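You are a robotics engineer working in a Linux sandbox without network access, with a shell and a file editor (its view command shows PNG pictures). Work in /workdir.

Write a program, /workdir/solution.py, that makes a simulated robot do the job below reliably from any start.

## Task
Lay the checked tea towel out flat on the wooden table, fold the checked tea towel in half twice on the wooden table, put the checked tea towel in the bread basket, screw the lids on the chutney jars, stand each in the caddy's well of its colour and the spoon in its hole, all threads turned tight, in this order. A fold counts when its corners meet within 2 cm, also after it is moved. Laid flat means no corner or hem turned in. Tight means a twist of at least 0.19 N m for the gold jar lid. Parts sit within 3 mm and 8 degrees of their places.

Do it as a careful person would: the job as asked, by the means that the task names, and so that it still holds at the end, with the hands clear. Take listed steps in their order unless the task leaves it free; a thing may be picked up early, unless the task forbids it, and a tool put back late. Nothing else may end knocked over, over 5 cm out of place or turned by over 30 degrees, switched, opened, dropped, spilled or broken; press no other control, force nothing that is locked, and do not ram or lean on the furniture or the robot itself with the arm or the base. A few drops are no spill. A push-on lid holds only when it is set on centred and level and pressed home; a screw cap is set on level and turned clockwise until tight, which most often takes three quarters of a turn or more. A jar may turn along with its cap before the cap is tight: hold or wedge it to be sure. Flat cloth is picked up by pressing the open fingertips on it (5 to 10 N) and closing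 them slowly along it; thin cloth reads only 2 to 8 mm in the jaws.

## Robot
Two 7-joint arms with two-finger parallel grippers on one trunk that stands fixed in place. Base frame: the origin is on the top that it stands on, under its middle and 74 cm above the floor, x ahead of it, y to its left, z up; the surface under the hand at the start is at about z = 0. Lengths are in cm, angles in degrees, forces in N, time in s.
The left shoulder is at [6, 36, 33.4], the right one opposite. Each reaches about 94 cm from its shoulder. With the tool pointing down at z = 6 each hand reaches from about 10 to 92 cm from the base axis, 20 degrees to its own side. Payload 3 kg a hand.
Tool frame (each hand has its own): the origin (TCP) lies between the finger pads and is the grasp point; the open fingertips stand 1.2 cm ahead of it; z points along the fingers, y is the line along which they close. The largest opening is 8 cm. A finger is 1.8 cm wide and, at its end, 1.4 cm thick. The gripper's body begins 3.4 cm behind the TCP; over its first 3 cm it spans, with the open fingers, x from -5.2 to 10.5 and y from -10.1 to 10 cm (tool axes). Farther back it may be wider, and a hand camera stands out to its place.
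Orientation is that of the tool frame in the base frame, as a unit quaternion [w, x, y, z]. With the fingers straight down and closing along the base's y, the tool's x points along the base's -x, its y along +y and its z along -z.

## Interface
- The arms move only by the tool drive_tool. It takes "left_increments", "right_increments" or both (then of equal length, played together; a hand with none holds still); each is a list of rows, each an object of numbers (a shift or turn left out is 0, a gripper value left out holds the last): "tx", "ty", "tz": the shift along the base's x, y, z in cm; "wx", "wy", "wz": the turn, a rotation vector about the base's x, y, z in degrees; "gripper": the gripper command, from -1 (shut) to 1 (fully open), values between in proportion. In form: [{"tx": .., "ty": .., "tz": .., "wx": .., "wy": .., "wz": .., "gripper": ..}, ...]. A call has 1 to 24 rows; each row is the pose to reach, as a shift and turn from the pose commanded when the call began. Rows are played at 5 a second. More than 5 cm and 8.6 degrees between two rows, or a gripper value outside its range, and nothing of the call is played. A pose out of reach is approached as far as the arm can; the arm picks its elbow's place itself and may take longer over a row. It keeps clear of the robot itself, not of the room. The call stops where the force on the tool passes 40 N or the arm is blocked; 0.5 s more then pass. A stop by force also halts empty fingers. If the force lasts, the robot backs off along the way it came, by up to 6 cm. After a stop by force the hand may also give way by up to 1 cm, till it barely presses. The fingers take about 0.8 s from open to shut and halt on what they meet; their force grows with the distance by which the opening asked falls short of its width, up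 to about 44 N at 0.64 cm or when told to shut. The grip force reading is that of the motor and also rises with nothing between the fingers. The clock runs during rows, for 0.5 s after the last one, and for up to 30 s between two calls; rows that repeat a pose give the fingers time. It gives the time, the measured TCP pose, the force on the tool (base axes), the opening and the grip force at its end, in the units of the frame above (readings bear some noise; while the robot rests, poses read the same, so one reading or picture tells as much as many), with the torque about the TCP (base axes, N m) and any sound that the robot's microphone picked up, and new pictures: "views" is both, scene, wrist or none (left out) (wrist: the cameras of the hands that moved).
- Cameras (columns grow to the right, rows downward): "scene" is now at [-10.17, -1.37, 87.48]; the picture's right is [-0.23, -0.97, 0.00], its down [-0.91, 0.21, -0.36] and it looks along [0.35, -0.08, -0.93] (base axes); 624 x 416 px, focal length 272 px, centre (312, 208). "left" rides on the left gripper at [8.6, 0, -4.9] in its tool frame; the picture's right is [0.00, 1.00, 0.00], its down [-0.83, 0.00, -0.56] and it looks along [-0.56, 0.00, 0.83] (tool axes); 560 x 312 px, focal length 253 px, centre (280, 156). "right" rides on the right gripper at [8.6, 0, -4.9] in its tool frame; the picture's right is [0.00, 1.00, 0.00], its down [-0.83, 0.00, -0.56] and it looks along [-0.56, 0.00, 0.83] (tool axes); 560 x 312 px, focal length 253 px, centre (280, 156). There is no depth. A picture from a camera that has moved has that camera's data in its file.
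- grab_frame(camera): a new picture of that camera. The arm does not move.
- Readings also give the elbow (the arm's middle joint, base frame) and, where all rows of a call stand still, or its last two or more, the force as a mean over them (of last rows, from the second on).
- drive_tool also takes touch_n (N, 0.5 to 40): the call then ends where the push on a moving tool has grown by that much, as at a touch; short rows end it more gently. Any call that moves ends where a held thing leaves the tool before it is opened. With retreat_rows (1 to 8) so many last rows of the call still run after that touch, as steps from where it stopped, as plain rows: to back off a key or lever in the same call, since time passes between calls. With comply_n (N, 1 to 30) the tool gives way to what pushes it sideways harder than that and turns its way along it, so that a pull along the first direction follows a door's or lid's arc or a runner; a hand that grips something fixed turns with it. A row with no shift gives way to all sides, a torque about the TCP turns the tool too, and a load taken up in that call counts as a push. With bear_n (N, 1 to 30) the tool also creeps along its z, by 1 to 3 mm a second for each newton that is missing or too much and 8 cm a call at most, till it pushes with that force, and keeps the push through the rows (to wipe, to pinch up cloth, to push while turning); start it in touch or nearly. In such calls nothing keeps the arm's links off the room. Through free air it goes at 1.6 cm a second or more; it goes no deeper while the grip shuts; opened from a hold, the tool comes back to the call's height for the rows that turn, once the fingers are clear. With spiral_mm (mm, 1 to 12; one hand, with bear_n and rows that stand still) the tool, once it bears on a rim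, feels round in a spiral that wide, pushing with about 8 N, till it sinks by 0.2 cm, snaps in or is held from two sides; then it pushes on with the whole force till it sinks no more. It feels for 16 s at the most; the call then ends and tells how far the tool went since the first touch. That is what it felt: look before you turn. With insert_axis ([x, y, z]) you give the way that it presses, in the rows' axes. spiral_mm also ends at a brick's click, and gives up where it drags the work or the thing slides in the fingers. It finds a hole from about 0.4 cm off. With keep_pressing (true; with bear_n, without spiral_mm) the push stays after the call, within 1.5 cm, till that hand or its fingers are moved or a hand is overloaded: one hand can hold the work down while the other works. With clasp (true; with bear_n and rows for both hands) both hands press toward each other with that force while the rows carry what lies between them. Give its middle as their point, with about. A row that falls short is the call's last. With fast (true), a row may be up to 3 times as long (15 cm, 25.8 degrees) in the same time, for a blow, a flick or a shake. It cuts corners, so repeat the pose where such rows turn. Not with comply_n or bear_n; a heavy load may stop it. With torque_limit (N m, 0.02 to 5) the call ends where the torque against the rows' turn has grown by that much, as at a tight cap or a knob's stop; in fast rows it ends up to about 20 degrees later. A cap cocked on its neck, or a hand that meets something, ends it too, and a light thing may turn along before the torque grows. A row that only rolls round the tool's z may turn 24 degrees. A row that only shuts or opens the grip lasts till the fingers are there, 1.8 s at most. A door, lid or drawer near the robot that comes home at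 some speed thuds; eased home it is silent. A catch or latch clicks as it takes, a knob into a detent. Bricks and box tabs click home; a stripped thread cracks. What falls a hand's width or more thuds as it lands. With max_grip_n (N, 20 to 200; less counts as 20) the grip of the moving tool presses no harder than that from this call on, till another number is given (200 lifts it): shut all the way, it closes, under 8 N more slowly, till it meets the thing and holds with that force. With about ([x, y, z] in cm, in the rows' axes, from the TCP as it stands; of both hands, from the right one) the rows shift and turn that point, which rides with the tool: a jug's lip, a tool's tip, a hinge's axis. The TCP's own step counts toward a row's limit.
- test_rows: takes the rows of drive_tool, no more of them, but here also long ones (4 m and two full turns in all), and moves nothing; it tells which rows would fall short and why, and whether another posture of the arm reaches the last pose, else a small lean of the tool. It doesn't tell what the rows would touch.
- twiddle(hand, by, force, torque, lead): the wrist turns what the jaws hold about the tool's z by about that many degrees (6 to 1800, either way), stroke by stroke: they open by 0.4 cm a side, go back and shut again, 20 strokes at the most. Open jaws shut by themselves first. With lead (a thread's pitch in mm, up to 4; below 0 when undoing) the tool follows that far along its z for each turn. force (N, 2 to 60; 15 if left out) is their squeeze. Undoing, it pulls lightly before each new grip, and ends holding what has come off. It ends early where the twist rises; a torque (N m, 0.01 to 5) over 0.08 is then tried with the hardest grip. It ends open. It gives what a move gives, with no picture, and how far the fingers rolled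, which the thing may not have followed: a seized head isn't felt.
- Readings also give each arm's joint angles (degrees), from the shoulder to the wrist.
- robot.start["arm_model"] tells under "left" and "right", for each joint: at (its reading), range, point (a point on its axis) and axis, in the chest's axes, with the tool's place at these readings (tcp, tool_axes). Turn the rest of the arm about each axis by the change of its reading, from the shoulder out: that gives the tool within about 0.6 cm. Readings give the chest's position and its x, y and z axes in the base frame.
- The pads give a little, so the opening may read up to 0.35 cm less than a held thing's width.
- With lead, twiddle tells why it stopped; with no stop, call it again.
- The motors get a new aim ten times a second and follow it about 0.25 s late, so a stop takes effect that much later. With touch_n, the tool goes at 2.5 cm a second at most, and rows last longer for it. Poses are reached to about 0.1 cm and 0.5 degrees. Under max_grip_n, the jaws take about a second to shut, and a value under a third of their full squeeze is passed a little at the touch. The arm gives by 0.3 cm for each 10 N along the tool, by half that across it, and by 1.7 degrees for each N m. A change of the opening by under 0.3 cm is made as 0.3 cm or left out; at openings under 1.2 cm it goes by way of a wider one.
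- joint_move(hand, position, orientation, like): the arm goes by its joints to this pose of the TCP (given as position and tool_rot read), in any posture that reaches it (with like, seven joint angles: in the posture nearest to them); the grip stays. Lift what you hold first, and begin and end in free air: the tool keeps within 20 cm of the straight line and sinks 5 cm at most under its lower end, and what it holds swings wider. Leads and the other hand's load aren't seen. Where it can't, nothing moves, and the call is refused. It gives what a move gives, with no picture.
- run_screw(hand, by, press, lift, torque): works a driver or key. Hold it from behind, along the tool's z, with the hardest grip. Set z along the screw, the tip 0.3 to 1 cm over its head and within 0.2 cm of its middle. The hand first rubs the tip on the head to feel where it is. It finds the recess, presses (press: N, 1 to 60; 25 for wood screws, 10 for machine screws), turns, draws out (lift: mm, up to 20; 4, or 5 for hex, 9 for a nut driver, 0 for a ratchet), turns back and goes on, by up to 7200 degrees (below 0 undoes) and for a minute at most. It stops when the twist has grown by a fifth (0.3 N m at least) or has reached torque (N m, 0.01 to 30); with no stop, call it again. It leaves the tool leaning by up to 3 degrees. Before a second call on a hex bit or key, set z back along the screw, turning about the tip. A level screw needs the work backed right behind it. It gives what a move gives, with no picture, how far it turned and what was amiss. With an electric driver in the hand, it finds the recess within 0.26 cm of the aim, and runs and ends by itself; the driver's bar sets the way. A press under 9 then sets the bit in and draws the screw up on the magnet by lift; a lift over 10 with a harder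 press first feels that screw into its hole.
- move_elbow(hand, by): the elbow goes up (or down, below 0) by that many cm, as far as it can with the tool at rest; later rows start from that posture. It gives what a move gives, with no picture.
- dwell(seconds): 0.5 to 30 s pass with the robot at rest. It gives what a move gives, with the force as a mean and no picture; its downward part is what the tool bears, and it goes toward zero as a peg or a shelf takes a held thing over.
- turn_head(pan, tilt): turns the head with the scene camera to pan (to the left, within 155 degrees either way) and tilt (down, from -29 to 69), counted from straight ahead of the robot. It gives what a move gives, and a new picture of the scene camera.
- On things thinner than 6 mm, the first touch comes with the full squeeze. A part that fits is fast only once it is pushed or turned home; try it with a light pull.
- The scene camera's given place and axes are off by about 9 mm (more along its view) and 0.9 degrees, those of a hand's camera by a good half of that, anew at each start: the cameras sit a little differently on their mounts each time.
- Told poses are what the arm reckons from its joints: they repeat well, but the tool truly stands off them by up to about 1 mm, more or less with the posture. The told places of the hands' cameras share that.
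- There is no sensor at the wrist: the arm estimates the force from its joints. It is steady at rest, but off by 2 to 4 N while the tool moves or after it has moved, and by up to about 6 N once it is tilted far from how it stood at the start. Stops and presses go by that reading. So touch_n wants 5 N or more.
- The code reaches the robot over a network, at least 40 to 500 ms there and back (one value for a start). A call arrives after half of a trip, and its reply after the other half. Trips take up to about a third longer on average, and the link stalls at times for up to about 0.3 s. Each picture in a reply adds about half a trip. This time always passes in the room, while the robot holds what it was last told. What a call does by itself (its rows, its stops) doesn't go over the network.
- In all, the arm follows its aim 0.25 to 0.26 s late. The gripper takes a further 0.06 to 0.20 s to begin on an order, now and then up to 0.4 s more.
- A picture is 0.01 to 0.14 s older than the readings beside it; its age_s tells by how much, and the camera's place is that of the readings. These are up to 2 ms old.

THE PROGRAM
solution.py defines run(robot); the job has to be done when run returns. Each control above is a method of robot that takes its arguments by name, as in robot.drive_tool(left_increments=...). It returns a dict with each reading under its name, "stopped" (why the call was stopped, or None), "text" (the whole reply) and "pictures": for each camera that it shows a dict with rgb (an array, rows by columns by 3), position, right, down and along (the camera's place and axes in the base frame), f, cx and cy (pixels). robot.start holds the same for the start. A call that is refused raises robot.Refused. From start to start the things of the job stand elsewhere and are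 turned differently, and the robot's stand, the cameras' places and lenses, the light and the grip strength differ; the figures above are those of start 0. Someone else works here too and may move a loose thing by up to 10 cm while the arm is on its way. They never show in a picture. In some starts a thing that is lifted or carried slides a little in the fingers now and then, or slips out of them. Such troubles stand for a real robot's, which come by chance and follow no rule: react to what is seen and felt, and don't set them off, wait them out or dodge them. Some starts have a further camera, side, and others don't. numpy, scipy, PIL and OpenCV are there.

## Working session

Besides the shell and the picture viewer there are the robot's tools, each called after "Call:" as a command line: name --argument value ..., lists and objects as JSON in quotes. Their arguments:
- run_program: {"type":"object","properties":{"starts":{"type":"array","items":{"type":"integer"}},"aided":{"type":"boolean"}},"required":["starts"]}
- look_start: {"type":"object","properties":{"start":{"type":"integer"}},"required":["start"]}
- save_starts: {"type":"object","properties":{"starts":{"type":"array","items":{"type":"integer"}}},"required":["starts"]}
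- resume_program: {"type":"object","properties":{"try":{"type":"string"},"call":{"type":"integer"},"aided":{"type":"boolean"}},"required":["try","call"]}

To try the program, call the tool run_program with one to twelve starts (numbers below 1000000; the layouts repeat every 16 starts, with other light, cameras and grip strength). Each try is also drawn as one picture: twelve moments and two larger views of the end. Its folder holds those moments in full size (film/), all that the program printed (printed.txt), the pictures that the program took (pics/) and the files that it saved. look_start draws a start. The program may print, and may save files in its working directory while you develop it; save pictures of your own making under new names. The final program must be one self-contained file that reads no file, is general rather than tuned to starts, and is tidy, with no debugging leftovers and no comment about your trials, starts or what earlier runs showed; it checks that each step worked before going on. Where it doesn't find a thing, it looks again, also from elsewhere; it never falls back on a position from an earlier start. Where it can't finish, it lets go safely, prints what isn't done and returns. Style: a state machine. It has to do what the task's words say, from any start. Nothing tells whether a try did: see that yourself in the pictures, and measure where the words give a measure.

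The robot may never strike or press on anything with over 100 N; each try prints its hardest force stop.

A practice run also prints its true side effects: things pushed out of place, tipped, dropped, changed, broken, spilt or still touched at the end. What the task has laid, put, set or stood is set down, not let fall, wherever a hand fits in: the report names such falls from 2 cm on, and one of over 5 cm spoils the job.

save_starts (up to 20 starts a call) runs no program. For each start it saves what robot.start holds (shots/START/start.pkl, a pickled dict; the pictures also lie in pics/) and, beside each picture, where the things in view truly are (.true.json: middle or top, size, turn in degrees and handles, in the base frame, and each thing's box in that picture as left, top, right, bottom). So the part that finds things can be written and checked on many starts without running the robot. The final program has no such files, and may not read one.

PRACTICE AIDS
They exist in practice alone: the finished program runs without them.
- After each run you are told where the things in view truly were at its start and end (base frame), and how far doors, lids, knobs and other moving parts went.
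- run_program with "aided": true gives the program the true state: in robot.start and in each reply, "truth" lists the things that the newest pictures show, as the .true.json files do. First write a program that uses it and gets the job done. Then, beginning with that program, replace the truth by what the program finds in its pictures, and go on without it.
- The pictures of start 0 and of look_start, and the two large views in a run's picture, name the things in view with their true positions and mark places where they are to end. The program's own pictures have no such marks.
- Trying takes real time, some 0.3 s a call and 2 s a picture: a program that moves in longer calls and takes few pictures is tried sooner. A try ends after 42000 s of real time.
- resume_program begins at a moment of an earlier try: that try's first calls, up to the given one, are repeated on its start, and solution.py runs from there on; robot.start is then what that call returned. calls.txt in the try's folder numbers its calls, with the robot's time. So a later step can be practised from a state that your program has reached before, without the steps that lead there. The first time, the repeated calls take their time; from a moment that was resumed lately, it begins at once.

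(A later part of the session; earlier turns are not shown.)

```bash
cd /workdir && cat src/f_robot.py src/z_main.py; cat dev/clib.py dev/flib.py dev/dbg.py dev/r5.py
```

```text
# ---------------------------------------------------------------- planning moves

FINGERTIP = 1.24  # how far the TCP stands over what the fingertips touch
PLY = 0.1  # how thick one layer of cloth is
SCOOP = {1: (0.13, 0.2), 2: (0.21, 0.5), 4: (0.36, 0.2)}  # for so many layers: the step between the fingers, the extra press
PARKED = {"left": pose((48, 40), 30, -20), "right": pose((38, -52), 30, 30)}
HUB = {"left": pose((32, 10), 22, -60), "right": pose((25, 6), 18, 80)}
ROBOT_POSTS = [(6, 36, 9.5, 60), (6, -36, 9.5, 60), (0, 0, 7.5, 90)]  # x, y, radius and height
WRIST_POINTS = [(*(radius * toward(angle)), z) for angle in range(0, 360, 30)
                for radius, z in ((4.5, -11), (5, -16), (6, -21), (6, -27))]
WALL = 78.3
STAND_FRONT, STAND_END, STAND_TOP, STAND_SLOPE = 50.0, 3.0, 26.6, 2.1  # the wedge that is left to the leaflet


def hand_points(opening):
    """Points on the outside of the fingers, the gripper's body and its camera, in tool axes."""
    fingers = [(x, side * (opening / 2 + y), z) for side in (-1, 1) for x in (-0.9, 0.9)
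               for z, thickness in ((1.2, 1.4), (-1.0, 2.0), (-3.4, 2.8)) for y in (0, thickness)]
    body = [(x, y, z) for x in (-3.2, 0, 3.2) for y in np.linspace(-10.2, 10.2, 11) for z in (-3.4, -10)]
    camera = [(x, y, -4.7) for x in (-5.4, 5.5, 8, 10.9) for y in (-2, 0, 2)]
    return np.array(fingers + body + camera)


def clearance(p, opening, posts):
    """The least gap between the hand at this pose and a number of upright posts."""
    points, posts = rotation(p).apply(hand_points(opening)) + p[:3], np.array(posts + ROBOT_POSTS)
    beside = np.linalg.norm(points[:, None, :2] - posts[:, :2], axis=2) - posts[:, 2]
    return float(np.maximum(beside, points[:, None, 2] - posts[:, 3]).min())


def room_at_back(p):
    """The least gap between the hand and wrist at this pose and the wall or the leaflet before it."""
    x, y, z = (rotation(p).apply(np.r_[hand_points(5.0), WRIST_POINTS]) + p[:3]).T
    before = (z - STAND_SLOPE * (x - STAND_FRONT)) / math.hypot(1, STAND_SLOPE)
    return float(min(np.max([y - STAND_END, z - STAND_TOP, before], axis=0).min(), WALL - x.max()))


def contact_height(p, layers):
    """How high the TCP stands when the fingertips meet so many layers of cloth."""
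    lean = math.radians(abs(p[4]))
    return FINGERTIP * math.cos(lean) + 0.9 * math.sin(lean) + 0.04 + PLY * layers


def tipped(p, direction, angle):
    """The pose rolled so that the fingers tip toward this direction, which lowers the finger on the other side."""
    return pose(p, p[2], p[3], p[4], math.copysign(angle, direction @ toward(p[3] + 90)))


class Worker(Arms):
    """The arms together with their cameras."""

    def __init__(self, robot):
        super().__init__(robot)
        self.lenses = {hand: Lens() for hand in HANDS}
        self.posts = []  # what stands on the table and is to be kept clear of

    def view(self, hand):
        return View(self.call("grab_frame", camera=hand)["pictures"][hand], self.lenses[hand])

    def is_free(self, p, opening=5.5):
        return min(room_at_back(p), clearance(p, opening, self.posts)) > 0.3

    def route(self, hand, goal, over):
        """A clear way to the goal that stays at the height `over` or above and is in reach, or None."""
        now = self.pose(hand)
        rise, arrive = (at_height(p, max(p[2], over)) for p in (now, goal))
        hub = at_height(HUB[hand], max(HUB[hand][2], over))
        margin = min(3.0, room_at_back(now), room_at_back(goal)) - 0.3
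        retreats = [shifted(now, shift, 4) for shift in (16 * unit(SHOULDER[hand] + (25, 0) - now[:2]), (-18, 0))]
        before = pose((min(goal[0], STAND_FRONT - 8), goal[1]), *arrive[2:])
        for path in ([rise, arrive, goal], [rise, pose(hub, hub[2], *now[3:]), hub, before, arrive, goal],
                     *([shifted(now, z=2), p, at_height(p, max(p[2], over)), arrive, goal] for p in retreats)):
            passed = np.concatenate([np.linspace(a, b, 15) for a, b in zip(path, path[1:])])
            if min(map(room_at_back, passed)) > margin and self.reaches(hand, path):
                return path
        return None

    def travel(self, hand, goals, over=16.0, **options):
        """Goes to the first of these poses that can be reached, and returns it."""
        for goal in np.atleast_2d(goals):
            path = self.route(hand, goal, over)
            if path is not None:
                with contextlib.suppress(OutOfReach):
                    self.move(**{hand: path}, **options)
                    return goal
        raise OutOfReach(f"the {hand} hand cannot reach {np.round(np.atleast_2d(goals)[0], 1).tolist()}")

    def look_down(self, hand, xy, height, lean=-22.0, over=16.0):
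        """A picture from straight above a place."""
        side = 1 if hand == "right" else -1
        self.travel(hand, [view_pose(xy, height, side * yaw, lean) for yaw in (45, 10, 80, -25, 120)], over)
        return self.view(hand)

    def feel_down(self, hand, z, step=0.5, force=6):
        """Lowers the hand toward this height till it touches something; returns the height where it stands."""
        self.move(**{hand: at_height(self.pose(hand), z)}, step=step, touch_n=force)
        return self.pose(hand)[2]

    def holds(self, hand, least, most):
        return least < self.width(hand) < most and self.reading[hand + "_gripper_force"] > 2

    def park(self, hand):
        if norm(self.pose(hand)[:3] - PARKED[hand][:3]) > 1:
            self.travel(hand, PARKED[hand], over=22.0)

    def pinch(self, grasps, opening, layers=1):
        """Presses the open fingertips on flat cloth and closes them slowly along it; tells whether they hold it."""
        touch = {hand: contact_height(p, layers) for hand, p in grasps.items()}
        self.press_down({hand: at_height(p, touch[hand]) for hand, p in grasps.items()}, opening)
        rise = {hand: float(np.clip(self.pose(hand)[2] - touch[hand], -0.15, 0.6)) for hand in grasps}
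        for _ in range(3):
            widths = np.r_[np.linspace(opening, 0, math.ceil(opening / 0.72) + 1)[1:], 0, 0]
            if self.play({hand: [{"gripper": gripper_value(width), "tx": 0.001 * i, "tz": rise[hand]}
                                 for i, width in enumerate(widths)] for hand in grasps}):
                break
            opening, rise = max(0.1, *(self.width(hand) for hand in grasps)), dict.fromkeys(grasps, -0.1)
        self.move(**{hand: at_height(self.pose(hand), touch[hand] + 2.0) for hand in grasps}, opening=0, step=1.5)
        return all(self.has_cloth(hand) for hand in grasps)

    def press_down(self, touching, opening):
        """Eases the open fingertips down to a little below these poses, where they bear with about 7 N."""
        self.move(**{hand: shifted(p, z=2.5) for hand, p in touching.items()}, opening=opening, step=3.0)
        descent = [{"tz": z - 2.5} for z in (1.5, 0.8, 0.45, 0.3, 0.2, 0.1, 0.0, -0.1, -0.2, -0.27, -0.27)]
        self.play(dict.fromkeys(touching, descent))

    def scoop(self, pins, outward, opening, layers):
        """Takes up all layers at an edge of the towel.

        One finger pins them at the place given for the hand, while the other one, on the `outward`
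        side, scrapes along the table toward it.
        """
        step, press = SCOOP[layers]

        def at(pin, width):
            roll = math.atan2(step, max(width, 1.5) + 1.4)
            z = contact_height(pin, 0) - 0.04 + step - width / 2 * math.sin(roll)
            return tipped(pose(pin[:2] + max(width, 0.8) / 2 * outward, z, *pin[3:]), -outward, math.degrees(roll))

        widths = np.r_[opening, np.linspace(opening, 0, 11), 0, 0]
        for share in (1.0, 0.5, 0.0):
            self.press_down({hand: at(pin, opening) for hand, pin in pins.items()}, opening)
            if self.play_grips({hand: [at(pin, opening)] + [shifted(at(pin, width), z=-share * press) for width in widths]
                                for hand, pin in pins.items()}, widths):
                break
        self.move(**{hand: pose(self.pose(hand), 3.5, *pin[3:]) for hand, pin in pins.items()}, opening=0, step=1.5)

    def play_grips(self, paths, widths):
        """Goes from the first pose of each path through the others, a row each, with these openings of the jaws."""
        return self.play({hand: [dict(row, gripper=gripper_value(width), tx=row["tx"] + 0.001 * i)
                                 for i, (row, width) in enumerate(zip(rows_along(path), widths))]
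                          for hand, path in paths.items()})

    def has_cloth(self, hand):
        return self.holds(hand, 0.1, 2.5)

    def check_cloth(self, *hands):
        for hand in hands:
            if not self.has_cloth(hand):
                raise Setback(f"the {hand} hand has no hold on the towel")

    def carry(self, step=3.0, **paths):
        self.move(step=step, opening=0, **paths)
        self.check_cloth(*paths)

    def release(self, hands, opening=3.5, z=12.0):
        """Opens the fingers and raises the hands straight up."""
        self.play({hand: [{"gripper": gripper_value(opening)}] for hand in hands})
        self.move(**{hand: at_height(self.pose(hand), max(z, self.pose(hand)[2])) for hand in hands})


# ---------------------------------------------------------------- the state machine

def work_through(work, state, restart, patience):
    """Runs states till one returns None. After a setback it recovers and goes on from `restart`."""
    for _ in range(patience):
        try:
            state = state()
        except Setback as setback:
            print(f"{state.__name__}: {setback}")
            with contextlib.suppress(Setback):
                work.recover()
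            state = restart
        if state is None:
            return True
    return False


def run(robot):
    worker = Worker(robot)
    towel, jars = TowelWork(worker), JarWork(worker)

    def get_ready():
        jars.calibrate_cameras()
        jars.search("left", jars.take_stock, "a jar, a lid or the caddy")
        worker.posts = [(*xy, *size) for xy in jars.jars.values() for size in ((5.0, 2.7), (2.7, 5.7))]

    for work, state, patience in ((jars, get_ready, 4), (towel, towel.survey, 70), (jars, jars.choose_step, 60)):
        if not work_through(work, state, state, patience):
            with contextlib.suppress(Setback):
                work.recover()
            break
    for hand in HANDS:
        with contextlib.suppress(Setback):
            worker.park(hand)
    undone = towel.undone() + jars.undone()
    print("Not done: " + "; ".join(undone) + "." if undone else "The job is done.")
MOUNTS = {}
def tw():
    t = true('towel'); return '' if not t else 'open %.2f top %.1f ' % (t[0]['lies_open'], t[0]['top_z']) + str(t[0]['own_corners']).replace(' ', '')
def instrument(w, T):
    _look = TowelWork.look
    def look(self, hand, xy, *a, **k):
        r = _look(self, hand, xy, *a, **k); s = ''
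        if r.found:
            b, st = r.rectangle(); s = '%s %.1fx%.1f y%.1f s%.2f e%.2f' % (b.centre, b.depth, b.breadth, b.yaw, st, r.evenness(b) if min(b.depth, b.breadth) > 8 else 0) + ' ' + ' '.join('(%.1f,%.1f|%.2f)' % (*c.xy, c.likeness) for c in r.corners(.6))
        log('   look', hand[0], r.found and r.whole, s, '\n        ', tw(), spreadc() if self.stage > 2 else ''); return r
    TowelWork.look = look
    _p = Worker.pinch
    def pinch(self, g, *a, **k):
        try: return _p(self, g, *a, **k)
        finally: log('   pinch', *['%s %s w%.2f' % (h[0], g[h][[0, 1, 3]], self.width(h)) for h in g])
    Worker.pinch = pinch
    _t = TowelWork.tauten
    def taut(self, l):
        r = _t(self, l); log('   taut %.1f' % r, self.worker.force('left')); return r
    TowelWork.tauten = taut
def machine(w, T, state, limit=14, stop=()):
    n = 0
    while state and n < limit and state.__name__ not in stop:
        n += 1; log(state.__name__, w.reading['time_s'], 'call', NCALL[0])
        try: state = state()
        except Setback as e:
            log('SETBACK', e)
            try: T.recover()
            except Setback as e: log('SETBACK in recover', e)
            state = T.survey
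    log('end', w.reading['time_s'], 'call', NCALL[0], round(time.time() - _T0))
    pickle.dump(TRUTH.get('all'), open('truth.pkl', 'wb'))
def restore(robot):
    """dev/resume.txt: one line per resume, 'rundir stage laid state stop1,stop2'"""
    spec = open('/workdir/dev/resume.txt').read().split('\n')[variant()].split(); log(spec)
    w = Worker(robot); w.reading = dict(w.reading); w.reading['pictures'] = pickle.load(open('/workdir/shots/0/start.pkl', 'rb'))['pictures']
    J = JarWork(w); T = TowelWork(w); instrument(w, T)
    for line in open('/workdir/runs/%s/log.txt' % spec[0]):
        k, _, v = line.partition(' ')
        if k in ('MOUNTS', 'WOOD', 'POSTS'): log(line.strip()); v = eval(v)
        if k == 'MOUNTS':
            for l, m in zip(w.lenses.values(), v): l.mount = np.array(m)
        if k == 'WOOD':
            for l, m in zip(w.lenses.values(), v): l.wood = np.array(m)
        if k == 'POSTS': w.posts = [tuple(p) for p in v]
    T.place = CLEAR_AREA; T.stage = int(spec[1]); T.laid = bool(int(spec[2])); NCALL[0] = int(spec[3])
    if 'left_position' not in w.reading: w.call('dwell', seconds=0.5)
    return w, J, T, spec[4:]
def see(w, tag):
    w.call('grab_frame', camera='scene'); log('  ', tag, tw())
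def watch(w):
    _c, _g = Worker.carry, Worker.grip
    def carry(self, *a, **k):
        _c(self, *a, **k); see(self, 'carried')
    def grip(self, h, o, **k):
        if o == 0: self.view(h)
        _g(self, h, o, **k); log('   grip', h, o, self.width(h))
    Worker.carry, Worker.grip = carry, grip
def spreadc():
    t = true('towel')
    if not t: return ''
    c = np.array(t[0]['own_corners']); return 'SPREAD %.2f' % np.linalg.norm(c[:, None] - c, axis=2).max()
def see(w, tag):
    w.call('grab_frame', camera='scene'); log('  ', tag, tw(), spreadc())
def go(T, n, state='survey'): _wt(T, getattr(T, state), T.survey, n)


# ---- dev only
import builtins, time, json, pickle
_LOG = open('log.txt', 'a')
def log(*a): builtins.print(*a, file=_LOG, flush=True)
np.set_printoptions(precision=2, suppress=True, linewidth=200)
TRUTH = {}
_T0 = time.time()
_call = Arms.call
def _traced(self, name, **kw):
    out = _call(self, name, **kw)
    if out.get('truth'): TRUTH['now'] = out['truth']; TRUTH.setdefault('all', []).append((out.get('time_s'), out['truth']))
    if out.get('stopped') and 'as was asked' not in out['stopped']: log('  STOP', out['time_s'], out['stopped'][:140])
    return out
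Arms.call = _traced
def true(name):
    return [t for t in TRUTH.get('now', []) if name in t['name']]
def st(a, h, tag):
    L = a.reading; log(tag, 't', L['time_s'], a.pose(h), 'F', L[h + '_ft_force'], 'Tz', L[h + '_torque'][2], 'w', L[h + '_width'], 'g', L[h + '_gripper_force'], 'j', [round(x) for x in L[h + '_joint angles']])
def variant():
    f = '/workdir/dev/variant.txt'; k = int(open(f).read()); open(f, 'w').write(str(k + 1)); log('variant', k); return k
NCALL = [0]
def _count(robot_call):
    def f(self, *a, **k):
        NCALL[0] += 1; return robot_call(self, *a, **k)
    return f
Arms.call = _count(Arms.call); Arms.reaches = _count(Arms.reaches)
def run(robot):
    hooks(); globals()['instrument'] = lambda *a: None
    w, J, T, spec = restore(robot)
    try: exec(' '.join(spec) or '_wt(T, T.survey, T.survey, 8)')
    except Setback as e: log("SETBACK", e)
    log('end call', NCALL[0])
```

```bash
cd /workdir && ls -t dev | head -20; ls -t runs | head -20; cat dev/$(ls -t dev | grep '^v[0-9]*\.py' | head -1); cat dev/fold.py; cat dev/seq.py; cat dev/l.sh
```

```text
v9.py
m6.pkl
variant.txt
f8.py
resume.txt
side.py
l6.pkl
h6.pkl
zoom.py
v8.py
f2pics.py
fold.py
full.py
v7.py
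f7.py
seq.py
f6.py
clib.py
trail.py
f5.py
121_start6
120_start6
119_start6
118_start6
117_start6
116_start6
115_start6
114_start8
114_start0
114_start10
114_start2
114_start12
114_start1
114_start3
114_start6
114_start11
114_start7
113_start7
112_start1
111_start1
exec(open('/workdir/dev/v6.py').read().split("if __name__=='__main__':\n  ims")[0])
fold=int(sys.argv[1]); ims=[];lab=[]
for d in sys.argv[2:]:
    P=pics('runs/'+d); L=loglens(d); seen=0
    for a,b in zip(P,P[1:]):
        if 'left' not in a[0] or 'right' not in b[0] or not tt(b[2] or [],'towel'): continue
        c=np.array(tt(b[2],'towel')[0]['own_corners']); c=c[np.argsort(c[:,2])]
        if c[1,2]>2.5 or c[2,2]<5 or (norm(c[0]-c[1])<4)!=(fold==2) or a[1]['position'][2]>36: continue
        if fold==2: way=vec(0,1); B=16.0; true=c[0,:2]-vec(B/2,0)
        else: way=vec(1,0); B=LENGTH; true=c[:2,:2].mean(0)
        guess=true+vec(.8,-.8); pts={}
        for h,p in(('left',a),('right',b)):
            v=View(p[1],L[h]); T=Towel(v,guess,B/2+12,z=.25,last_row=np.inf)
            if not T.found: continue
            o=T.outline[T.grid.at(T.in_sight,T.outline)>.9]; pts[h]=o
            rel=o-v.position[:2]; pts[h]=o[np.abs(rel@left_of(way))<1.3*v.position[2]+4]
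        try: e,w=fit_end(np.concatenate(list(pts.values())),guess,way,B)
        except Setback: print(d,a[0],'none'); continue
        if fold==2: k=e-B/2*left_of(w); print(d[4:],a[0],'z%.0f'%c[2,2],'head %.1f'%heading(w),'open corner - c2',k-c[0,:2],'c3-c2',c[1]-c[0])
        else: q=c[:2][np.argsort(c[:2,1])]; print(d[4:],a[0],'z%.0f'%c[2,2],'err',e-true,'%.1f'%(heading(w)-heading(q[1]-q[0])+90))
        im=np.zeros((300,300,3),np.uint8); S=300/(B+14); X=lambda p:tuple(int(x) for x in (150+S*(p-true)*vec(1,-1)))
        for h,col in(('left',(255,80,80)),('right',(80,255,80))):
            for p in pts.get(h,[]): cv2.circle(im,X(p),1,col,-1)
        q=[e+s*B/2*left_of(w)-t*w for s,t in((1,10),(1,0),(-1,0),(-1,10))]
        for u,v_ in zip(q,q[1:]): cv2.line(im,X(u),X(v_),(255,255,255))
        for p in c[:2]: cv2.circle(im,X(p[:2]),3,(255,255,0))
        ims.append(im); lab.append(d[9:]+' '+a[0])
grid(ims[:15],5,'/tmp/m.png',lab)
import sys,re,glob,numpy as np
np.set_printoptions(precision=1,suppress=True,linewidth=200)
def C(l):
    m=re.search(r'\[\[.*\]\]',l); return np.array(eval(m.group(0))) if m else None
f=lambda v:','.join('%.1f'%x for x in v)
for d in sorted(glob.glob('/workdir/runs/%s_start*'%sys.argv[1])):
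    st=None;out=[]
    for l in open(d+'/log.txt'):
        w=l.split()
        if not w: continue
        if 'call' in l and w[0] in('fold_once','fold_again','put_in_basket'): st=w[0]; out.append('\n  '+st[-4:]+'@'+w[-1]); fe=0
        if w[0] in('hang_from_corner','bring_back','take_spoon'): st=None
        if not st: continue
        if w[0]=='scoop': out.append(' '+'/'.join(x for x in w if x[0]=='w'))
        c=C(l)
        if c is not None and w[0] in('open','BASKET'):
            if st=='fold_once':
                o=np.argsort(c[:,1]); a,b=c[o[:2]],c[o[2:]]; a=a[np.argsort(a[:,2])]; b=b[np.argsort(b[:,2])]
                out.append(' R(%s|%.1f) L(%s|%.1f)'%(f((a[1]-a[0])[:2]),a[1,2],f((b[1]-b[0])[:2]),b[1,2]))
            else:
                o=np.argsort(c[:,2]); out.append(' S%.2f base(%s) '%(np.linalg.norm(c[:,None]-c,axis=2).max(),f(c[2,:2]))+' '.join('%d(%s|%.1f)'%(i,f((c[i]-c[2])[:2]),c[i,2]) for i in(3,0,1)))
            st=None
    print(d.split('_')[-1]+''.join(out))
import sys,re,glob
ab=dict(survey='',hang_from_corner='H',stretch_diagonal='D',spread_from_edge='E',lay_flat='L',smooth='S',bring_back='B',fold_once='F1',fold_again='F2',put_in_basket='P',recover='r',fetch='T',check_basket='C')
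for d in sorted(glob.glob('/workdir/runs/%s_start*'%sys.argv[1])):
    out=[];last=None
    for l in open(d+'/log.txt'):
        w=l.split()
        if not w: continue
        if w[0] in ab and 'call' in l:
            if ab[w[0]]: out.append('%s%s%s'%('' if last is None else '(%s) '%last, ab[w[0]], '@'+w[-1] if ab[w[0]] in('L','F1','F2','P','E') else ''));last=None
        elif w[0]=='open': last=w[1][1:] if w[1][0]=='0' else w[1]
        elif w[0]=='SETBACK': out.append('!'+' '.join(w[1:])[-22:].replace(' ','_')+' ')
        elif w[0]=='STOP': out.append('!STOP ')
    print(d.split('_')[-1], ''.join(out), last)
#!/bin/bash
cd /workdir; for n in "$@"; do for r in runs/${n}_*; do grep -v -E "^(MOUNTS|WOOD|POSTS|variant)" $r/log.txt | cut -c1-${W:-230}; ls $r/pics | grep png | sed 's/.png//' | tr '\n' ' '; echo; done; done
```

```bash
cd /workdir && cat src/h_jars.py
```

```text
# ---------------------------------------------------------------- the jars and the spoon

BENCH = vec(22, 10)  # about the middle between the tray and the caddy
LID_OPENING = 6.5
THREAD_DEPTH = 0.23  # a lid sinks at least this far as it runs down its thread
SPOON_GRIP_HEIGHT, SPOON_LEAN = 8.3, -40.0
SPOON_WAITS = pose((58, 40), 12, 0, SPOON_LEAN)
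OPEN, CAPPED, TIGHT, STOOD = "open", "capped", "tight", "stood"


class JarWork:
    """States for the jars and the spoon. Each one returns the state that follows.

    The spoon stands too close to the jars for a hand to work on them, so the left hand takes it
    first and holds it aside while the right hand closes the jars and stands them in the caddy.
    """

    def __init__(self, worker):
        self.worker = worker
        self.caddy = None
        self.jars = {}  # colour: middle
        self.stage = dict.fromkeys(COLOURS, OPEN)
        self.lids = []  # (middle, level of the top) of the loose lids
        self.loose_height = {}  # colour: the hand's height while it bore on the lid before the first turn
        self.holder = None
        self.spoon_tip = None  # where the held spoon's tip is from the TCP, ahead and to the left
        self.spoon_turn = 0.0
        self.spoon_stood = False
        self.colour = COLOURS[0]  # the jar that is being worked on
        self.taken_at = None  # the pose at which the right hand took what it holds

    def undone(self):
        steps = [f"screwing the lid on the {c} jar" for c in COLOURS if self.stage[c] in (OPEN, CAPPED)]
        steps += [f"standing the {c} jar in its well" for c in COLOURS if self.stage[c] != STOOD]
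        return steps + ([] if self.spoon_stood else ["standing the spoon in its hole"])

    # ---- looking

    def search(self, hand, find, what, first=None):
        """Looks down from one place after another until `find` sees what it is after."""
        places = [(BENCH + vec(*shift), 36) for shift in ((0, 0), (6, -9), (7, 7), (-4, -5), (18, 0))]
        for xy, height in ([first] if first else []) + places:
            try:
                found = find(self.worker.look_down(hand, xy, height, -26.0))
            except Setback:
                continue
            if found is not None:
                return found
        raise Setback(f"{what} is not to be seen")

    def calibrate_cameras(self):
        """Learns how each hand's camera sits, from views of the caddy at several turns and heights."""
        worker = self.worker
        worker.move(left=[pose((45, 10), 32, -20), PARKED["left"]], right=PARKED["right"])
        for hand, side in (("right", 1), ("left", -1)):
            worker.lenses[hand].mount = np.zeros(6)
            self.caddy = Caddy(*self.search(hand, lambda view: find_empty_wells(view, BENCH, 25), "the caddy"))
            sightings = []
            for yaw, ahead, height, lean in ((140, 0, 23, -22), (105, 5, 34, -30), (90, -3, 23, -24),
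                                             (40, -9, 24, -12), (10, 4, 34, -32), (-25, 0, 23, -30)):
                goal = view_pose(self.caddy.centre + ahead * toward(side * yaw), height, side * yaw, lean)
                path = worker.route(hand, goal, 16.0)
                if path is not None:
                    worker.move(**{hand: path})
                    view = worker.view(hand)
                    wells = find_empty_wells(view, self.caddy.centre, 12)
                    sightings += [] if wells is None else [(view, np.array(wells))]
            if len(sightings) < 3 or calibrate(worker.lenses[hand], sightings) > 0.25:
                raise Setback(f"the {hand} camera's views of the caddy don't agree")
            worker.park(hand)

    def take_stock(self, view):
        """Notes where the caddy, the jars and the loose lids are; None unless this view shows them all."""
        lids = find_lids(view, BENCH, 30)
        caddy = self.caddy_in(view, lids)
        if caddy is None:
            return None
        jars = {c: caddy.wells[c] if self.stage[c] == STOOD else find_open_jar(view, c, BENCH, 30, caddy)
                for c in COLOURS}
        high = [xy for xy, level in lids if level > 5 and all(j is None or norm(xy - j) > 2 for j in jars.values())]
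        covered = [c for c in COLOURS if jars[c] is None]
        if len(high) < len(covered) or any(c not in self.jars for c in covered):
            return None
        choice = min(itertools.permutations(high, len(covered)),
                     key=lambda spots: sum(norm(xy - self.jars[c]) ** 0.5 for c, xy in zip(covered, spots)))
        jars.update(zip(covered, choice))
        loose = [(xy, level) for xy, level in lids if all(norm(xy - jar) > 2 for jar in jars.values())]
        stage = {c: CAPPED if c in covered and self.stage[c] == OPEN else self.stage[c] for c in COLOURS}
        stage.update({c: OPEN for c in COLOURS if c not in covered and stage[c] != STOOD})
        if not loose and OPEN in stage.values():
            return None
        self.caddy, self.jars, self.lids, self.stage = caddy, jars, loose, stage
        return True

    def caddy_in(self, view, lids):
        """The caddy, from its empty wells and from the lids of the jars that stand in it."""
        if STOOD not in self.stage.values():
            wells = find_empty_wells(view, self.caddy.centre, 16)
            return wells and Caddy(*wells)
        top = WELL_FLOOR + CLOSED_JAR_HEIGHT
        tops = [view.ground(view.project(with_height(xy, level)), top) for xy, level in lids if level > 5]
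        options = [tops if self.stage[c] == STOOD else
                   [find_well(view, xy) for xy in find_discs(view, c, WELL_FLOOR, 2.1, self.caddy.wells[c], 14)]
                   for c in COLOURS]
        caddies = [Caddy(green, red) for green, red in itertools.product(*options)
                   if green is not None and red is not None and abs(norm(red - green) - 2 * WELL_OFFSET) < 0.5]
        caddies = [caddy for caddy in caddies if caddy.along @ self.caddy.along > 0.5]
        return min(caddies, key=lambda caddy: norm(caddy.centre - self.caddy.centre), default=None)

    def find_caddy(self, hand):
        near = (self.caddy.centre, 24)
        self.caddy = self.search(hand, lambda v: self.caddy_in(v, find_lids(v, BENCH, 30)), "the caddy", near)

    def find_jar(self, over):
        """Measures where the jar in hand stands, from straight above it."""
        near = self.jars[self.colour]
        view = self.worker.look_down("right", near, 21, over=over)
        if self.stage[self.colour] == OPEN:
            jar = find_open_jar(view, self.colour, near, 2.0, self.caddy)
        else:
            jar = find_lid(view, near, TRAY_FLOOR + CLOSED_JAR_HEIGHT)
        if jar is None:
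            raise Setback(f"the {self.colour} jar is no longer where it was")
        self.jars[self.colour] = jar
        return jar

    def posts(self, but):
        """What stands on the table, as upright posts, leaving out the thing at `but`."""
        posts = [(*xy, LID_RADIUS, 6.3) for xy in self.jars.values()] + [(*xy, LID_RADIUS, z) for xy, z in self.lids]
        posts = [post for post in posts if norm(post[:2] - but) > 1.5]
        if norm(self.holder - but) > 1.5:
            posts.append((*self.holder, 1.2, HOLDER_TOP))
        if norm(self.caddy.centre - but) > 6.5:
            posts += [(*(self.caddy.centre + d * self.caddy.along), 4.4, CADDY_TOP) for d in (-4, 0, 4)]
        return posts

    # ---- states

    def choose_step(self):
        if self.spoon_stood:
            return self.check_result
        if self.spoon_tip is None:
            return self.take_spoon
        if not self.worker.holds("left", 0.4, 1.2):
            self.spoon_tip = None
            raise Setback("the spoon has slipped from the hand")
        if all(stage == STOOD for stage in self.stage.values()):
            return self.stand_spoon
        self.search("right", self.take_stock, "a jar, a lid or the caddy")
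        for stage, state, order in ((CAPPED, self.screw_lid, COLOURS), (OPEN, self.cap_jar, COLOURS),
                                    (TIGHT, self.stand_jar, COLOURS[::-1])):
            for self.colour in order:
                if self.stage[self.colour] == stage:
                    return state
        return self.choose_step

    def take_spoon(self):
        worker = self.worker
        worker.park("right")
        self.search("left", self.take_stock, "a jar, a lid or the caddy")
        self.holder = self.search("left", lambda view: find_spoon(view, BENCH, 22), "the spoon")
        square = nearest_turn(heading(self.jars["green"] - self.jars["red"]) - 90, -90, 180)
        yaws = sorted(range(-130, -45, 3), key=lambda yaw: abs(yaw - square) / 100 - min(1.0, clearance(
            pose(self.holder, SPOON_GRIP_HEIGHT, yaw, SPOON_LEAN), 3, self.posts(self.holder))))
        over = SPOON_TOP + 4
        looks = [view_pose(self.holder + 6.5 * toward(yaw), 26, yaw, SPOON_LEAN) for yaw in yaws]
        yaw = worker.travel("left", looks, over, opening=3.0)[3]
        foot = find_spoon(worker.view("left"), self.holder, 2.5)
        if foot is None:
            raise Setback("the spoon is no longer where it was")

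        grasp = pose(foot, SPOON_GRIP_HEIGHT, yaw, SPOON_LEAN)
        worker.move(left=[at_height(backed_off(grasp, 5), over), backed_off(grasp, 5)])
        if not worker.move(left=grasp, step=1.5, touch_n=8):
            worker.move(left=backed_off(grasp, 5))
            raise Setback("something is in the way to the spoon")
        worker.grip("left", 0, max_grip_n=30)
        if not worker.holds("left", 0.4, 1.2):
            worker.grip("left", 3.0)
            worker.move(left=backed_off(grasp, 5))
            raise Setback("the fingers missed the spoon")
        grasp = worker.pose("left")
        self.holder, self.spoon_tip, self.spoon_turn = foot, np.zeros(2), yaw - square
        worker.move(left=shifted(grasp, z=3), step=1.0)
        worker.move(left=[shifted(grasp, z=7), view_pose(foot, grasp[2] + 16.3, yaw, SPOON_LEAN)], step=2.5)
        socket = find_hole(worker.view("left"), foot, HOLDER_TOP)
        offset = (foot if socket is None else socket) - grasp[:2]
        self.spoon_tip = vec(offset @ toward(yaw), offset @ toward(yaw + 90))
        worker.move(left=[pose((40, 22), 16, yaw, SPOON_LEAN), SPOON_WAITS], step=3.0)
        return self.choose_step

    def take_lid(self, lid, top):
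        """Takes a lid by its rim with the right hand, at a turn and lean that keep clear of its neighbours."""
        worker, posts, z = self.worker, self.posts(lid), top + 0.1
        middle = mid_yaw("right", lid)
        grasps = [pose(lid, z, yaw, lean) for yaw in np.arange(middle - 130, middle + 101, 10) for lean in (0, 12, 20)]
        grasps.sort(key=lambda g: abs(g[3] - 110) / 300 + g[4] / 100 - min(0.8, clearance(g, LID_OPENING, posts)))
        worker.travel("right", HUB["right"], over=12, opening=LID_OPENING)
        grasp = next((g for g in grasps[:40] if worker.reaches("right", [at_height(g, z + 9), g])), None)
        if grasp is None:
            raise Setback("the lid is out of reach")
        worker.move(right=at_height(grasp, z + 9))
        lid = find_lid(worker.view("right"), lid, top, reach=1.2)
        if lid is None:
            raise Setback("the lid is no longer where it was")
        worker.move(right=pose(lid, z + 5, *grasp[3:]))
        if worker.feel_down("right", z - 0.5, step=1.0) > z + 0.75:
            raise Setback("the fingers did not get down beside the lid")
        worker.move(right=shifted(worker.pose("right"), z=0.1))
        self.close_on("lid")
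        worker.lift("right", z + 8, step=2.0)

    def close_on(self, what):
        self.worker.grip("right", 0, max_grip_n=200)
        if not self.worker.holds("right", 4.9, 5.7):
            raise Setback(f"the fingers missed the {what}")
        self.taken_at = self.worker.pose("right")

    def let_go(self, z):
        self.worker.grip("right", LID_OPENING + 0.3)
        self.taken_at = None
        self.worker.lift("right", z)

    def cap_jar(self):
        worker = self.worker
        lid, top = min(self.lids, key=lambda found: norm(found[0] - self.jars[self.colour]))
        self.take_lid(lid, top)
        lean, rest = self.taken_at[4], self.taken_at[2] - top + TRAY_FLOOR + JAR_HEIGHT + 0.7
        jar = self.find_jar(over=11)
        worker.travel("right", [pose(jar, rest + 1.8, yaw, lean) for yaw in (90, 50, 130)], over=10)
        if not rest - 0.9 < worker.feel_down("right", rest - 1.0, step=0.3) < rest + 1.4:
            raise Setback("the lid did not come to rest on the jar")
        self.let_go(11)
        self.stage[self.colour] = CAPPED
        self.loose_height.pop(self.colour, None)
        return self.screw_lid

    def press_on_lid(self, jar):
        """Sets the open fingertips on the lid and bears on it; returns the hand's height."""
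        worker, lowest = self.worker, CLOSED_JAR_HEIGHT + FINGERTIP
        starts = [pose(jar, lowest + 2.4, mid_yaw("right", jar) + turn) for turn in (135, 100, 60)]
        worker.travel("right", starts, over=lowest + 2.4, opening=3.6)
        if not lowest - 0.4 < worker.feel_down("right", lowest - 0.5, step=0.4) < lowest + 1.9:
            raise Setback("the fingertips did not meet the lid")
        worker.play({"right": [{"tz": 0.0}] * 6}, bear_n=30)
        return worker.pose("right")[2]

    def turn_lid(self, jar, angle):
        """Turns the lid while the press keeps the jar from turning along, then eases off."""
        worker, sign = self.worker, math.copysign(1, angle)
        worker.play({"right": [{"wz": sign * 10.0 * i} for i in range(1, 5)]}, bear_n=30)
        drift, count = jar - worker.pose("right")[:2], math.ceil((abs(angle) - 40) / 13)
        rows = [{"wz": (angle - sign * 40) * i / count, "tx": drift[0] * min(1, i / 4), "ty": drift[1] * min(1, i / 4)}
                for i in range(1, count + 1)]
        worker.play({"right": rows}, bear_n=30)

    def ease_off(self):
        self.worker.play({"right": [{"tz": z} for z in (0.5, 1.0, 2.4)]})

    def screw_lid(self):
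        """Runs the lid down its thread, then turns on under a firm press till the jar slips on its base."""
        jar = self.find_jar(over=11)
        loose = self.loose_height.setdefault(self.colour, self.press_on_lid(jar))
        for stroke, angle in enumerate((-235, -235, -235, -235)):
            self.turn_lid(jar, angle)
            self.ease_off()
            if loose - self.press_on_lid(jar) > THREAD_DEPTH and stroke > 0:
                self.turn_lid(jar, -60)
                self.worker.play({"right": [{"tz": -0.2, "wz": -6.0 * i} for i in range(-1, 9) if i]})
                self.ease_off()
                self.stage[self.colour] = TIGHT
                return self.choose_step
        self.ease_off()
        return self.reseat_lid

    def reseat_lid(self):
        """Undoes a lid that would not run down, lifts it off and sets it on anew."""
        worker, jar = self.worker, self.find_jar(over=11)
< truncated lines 281-414 >
```

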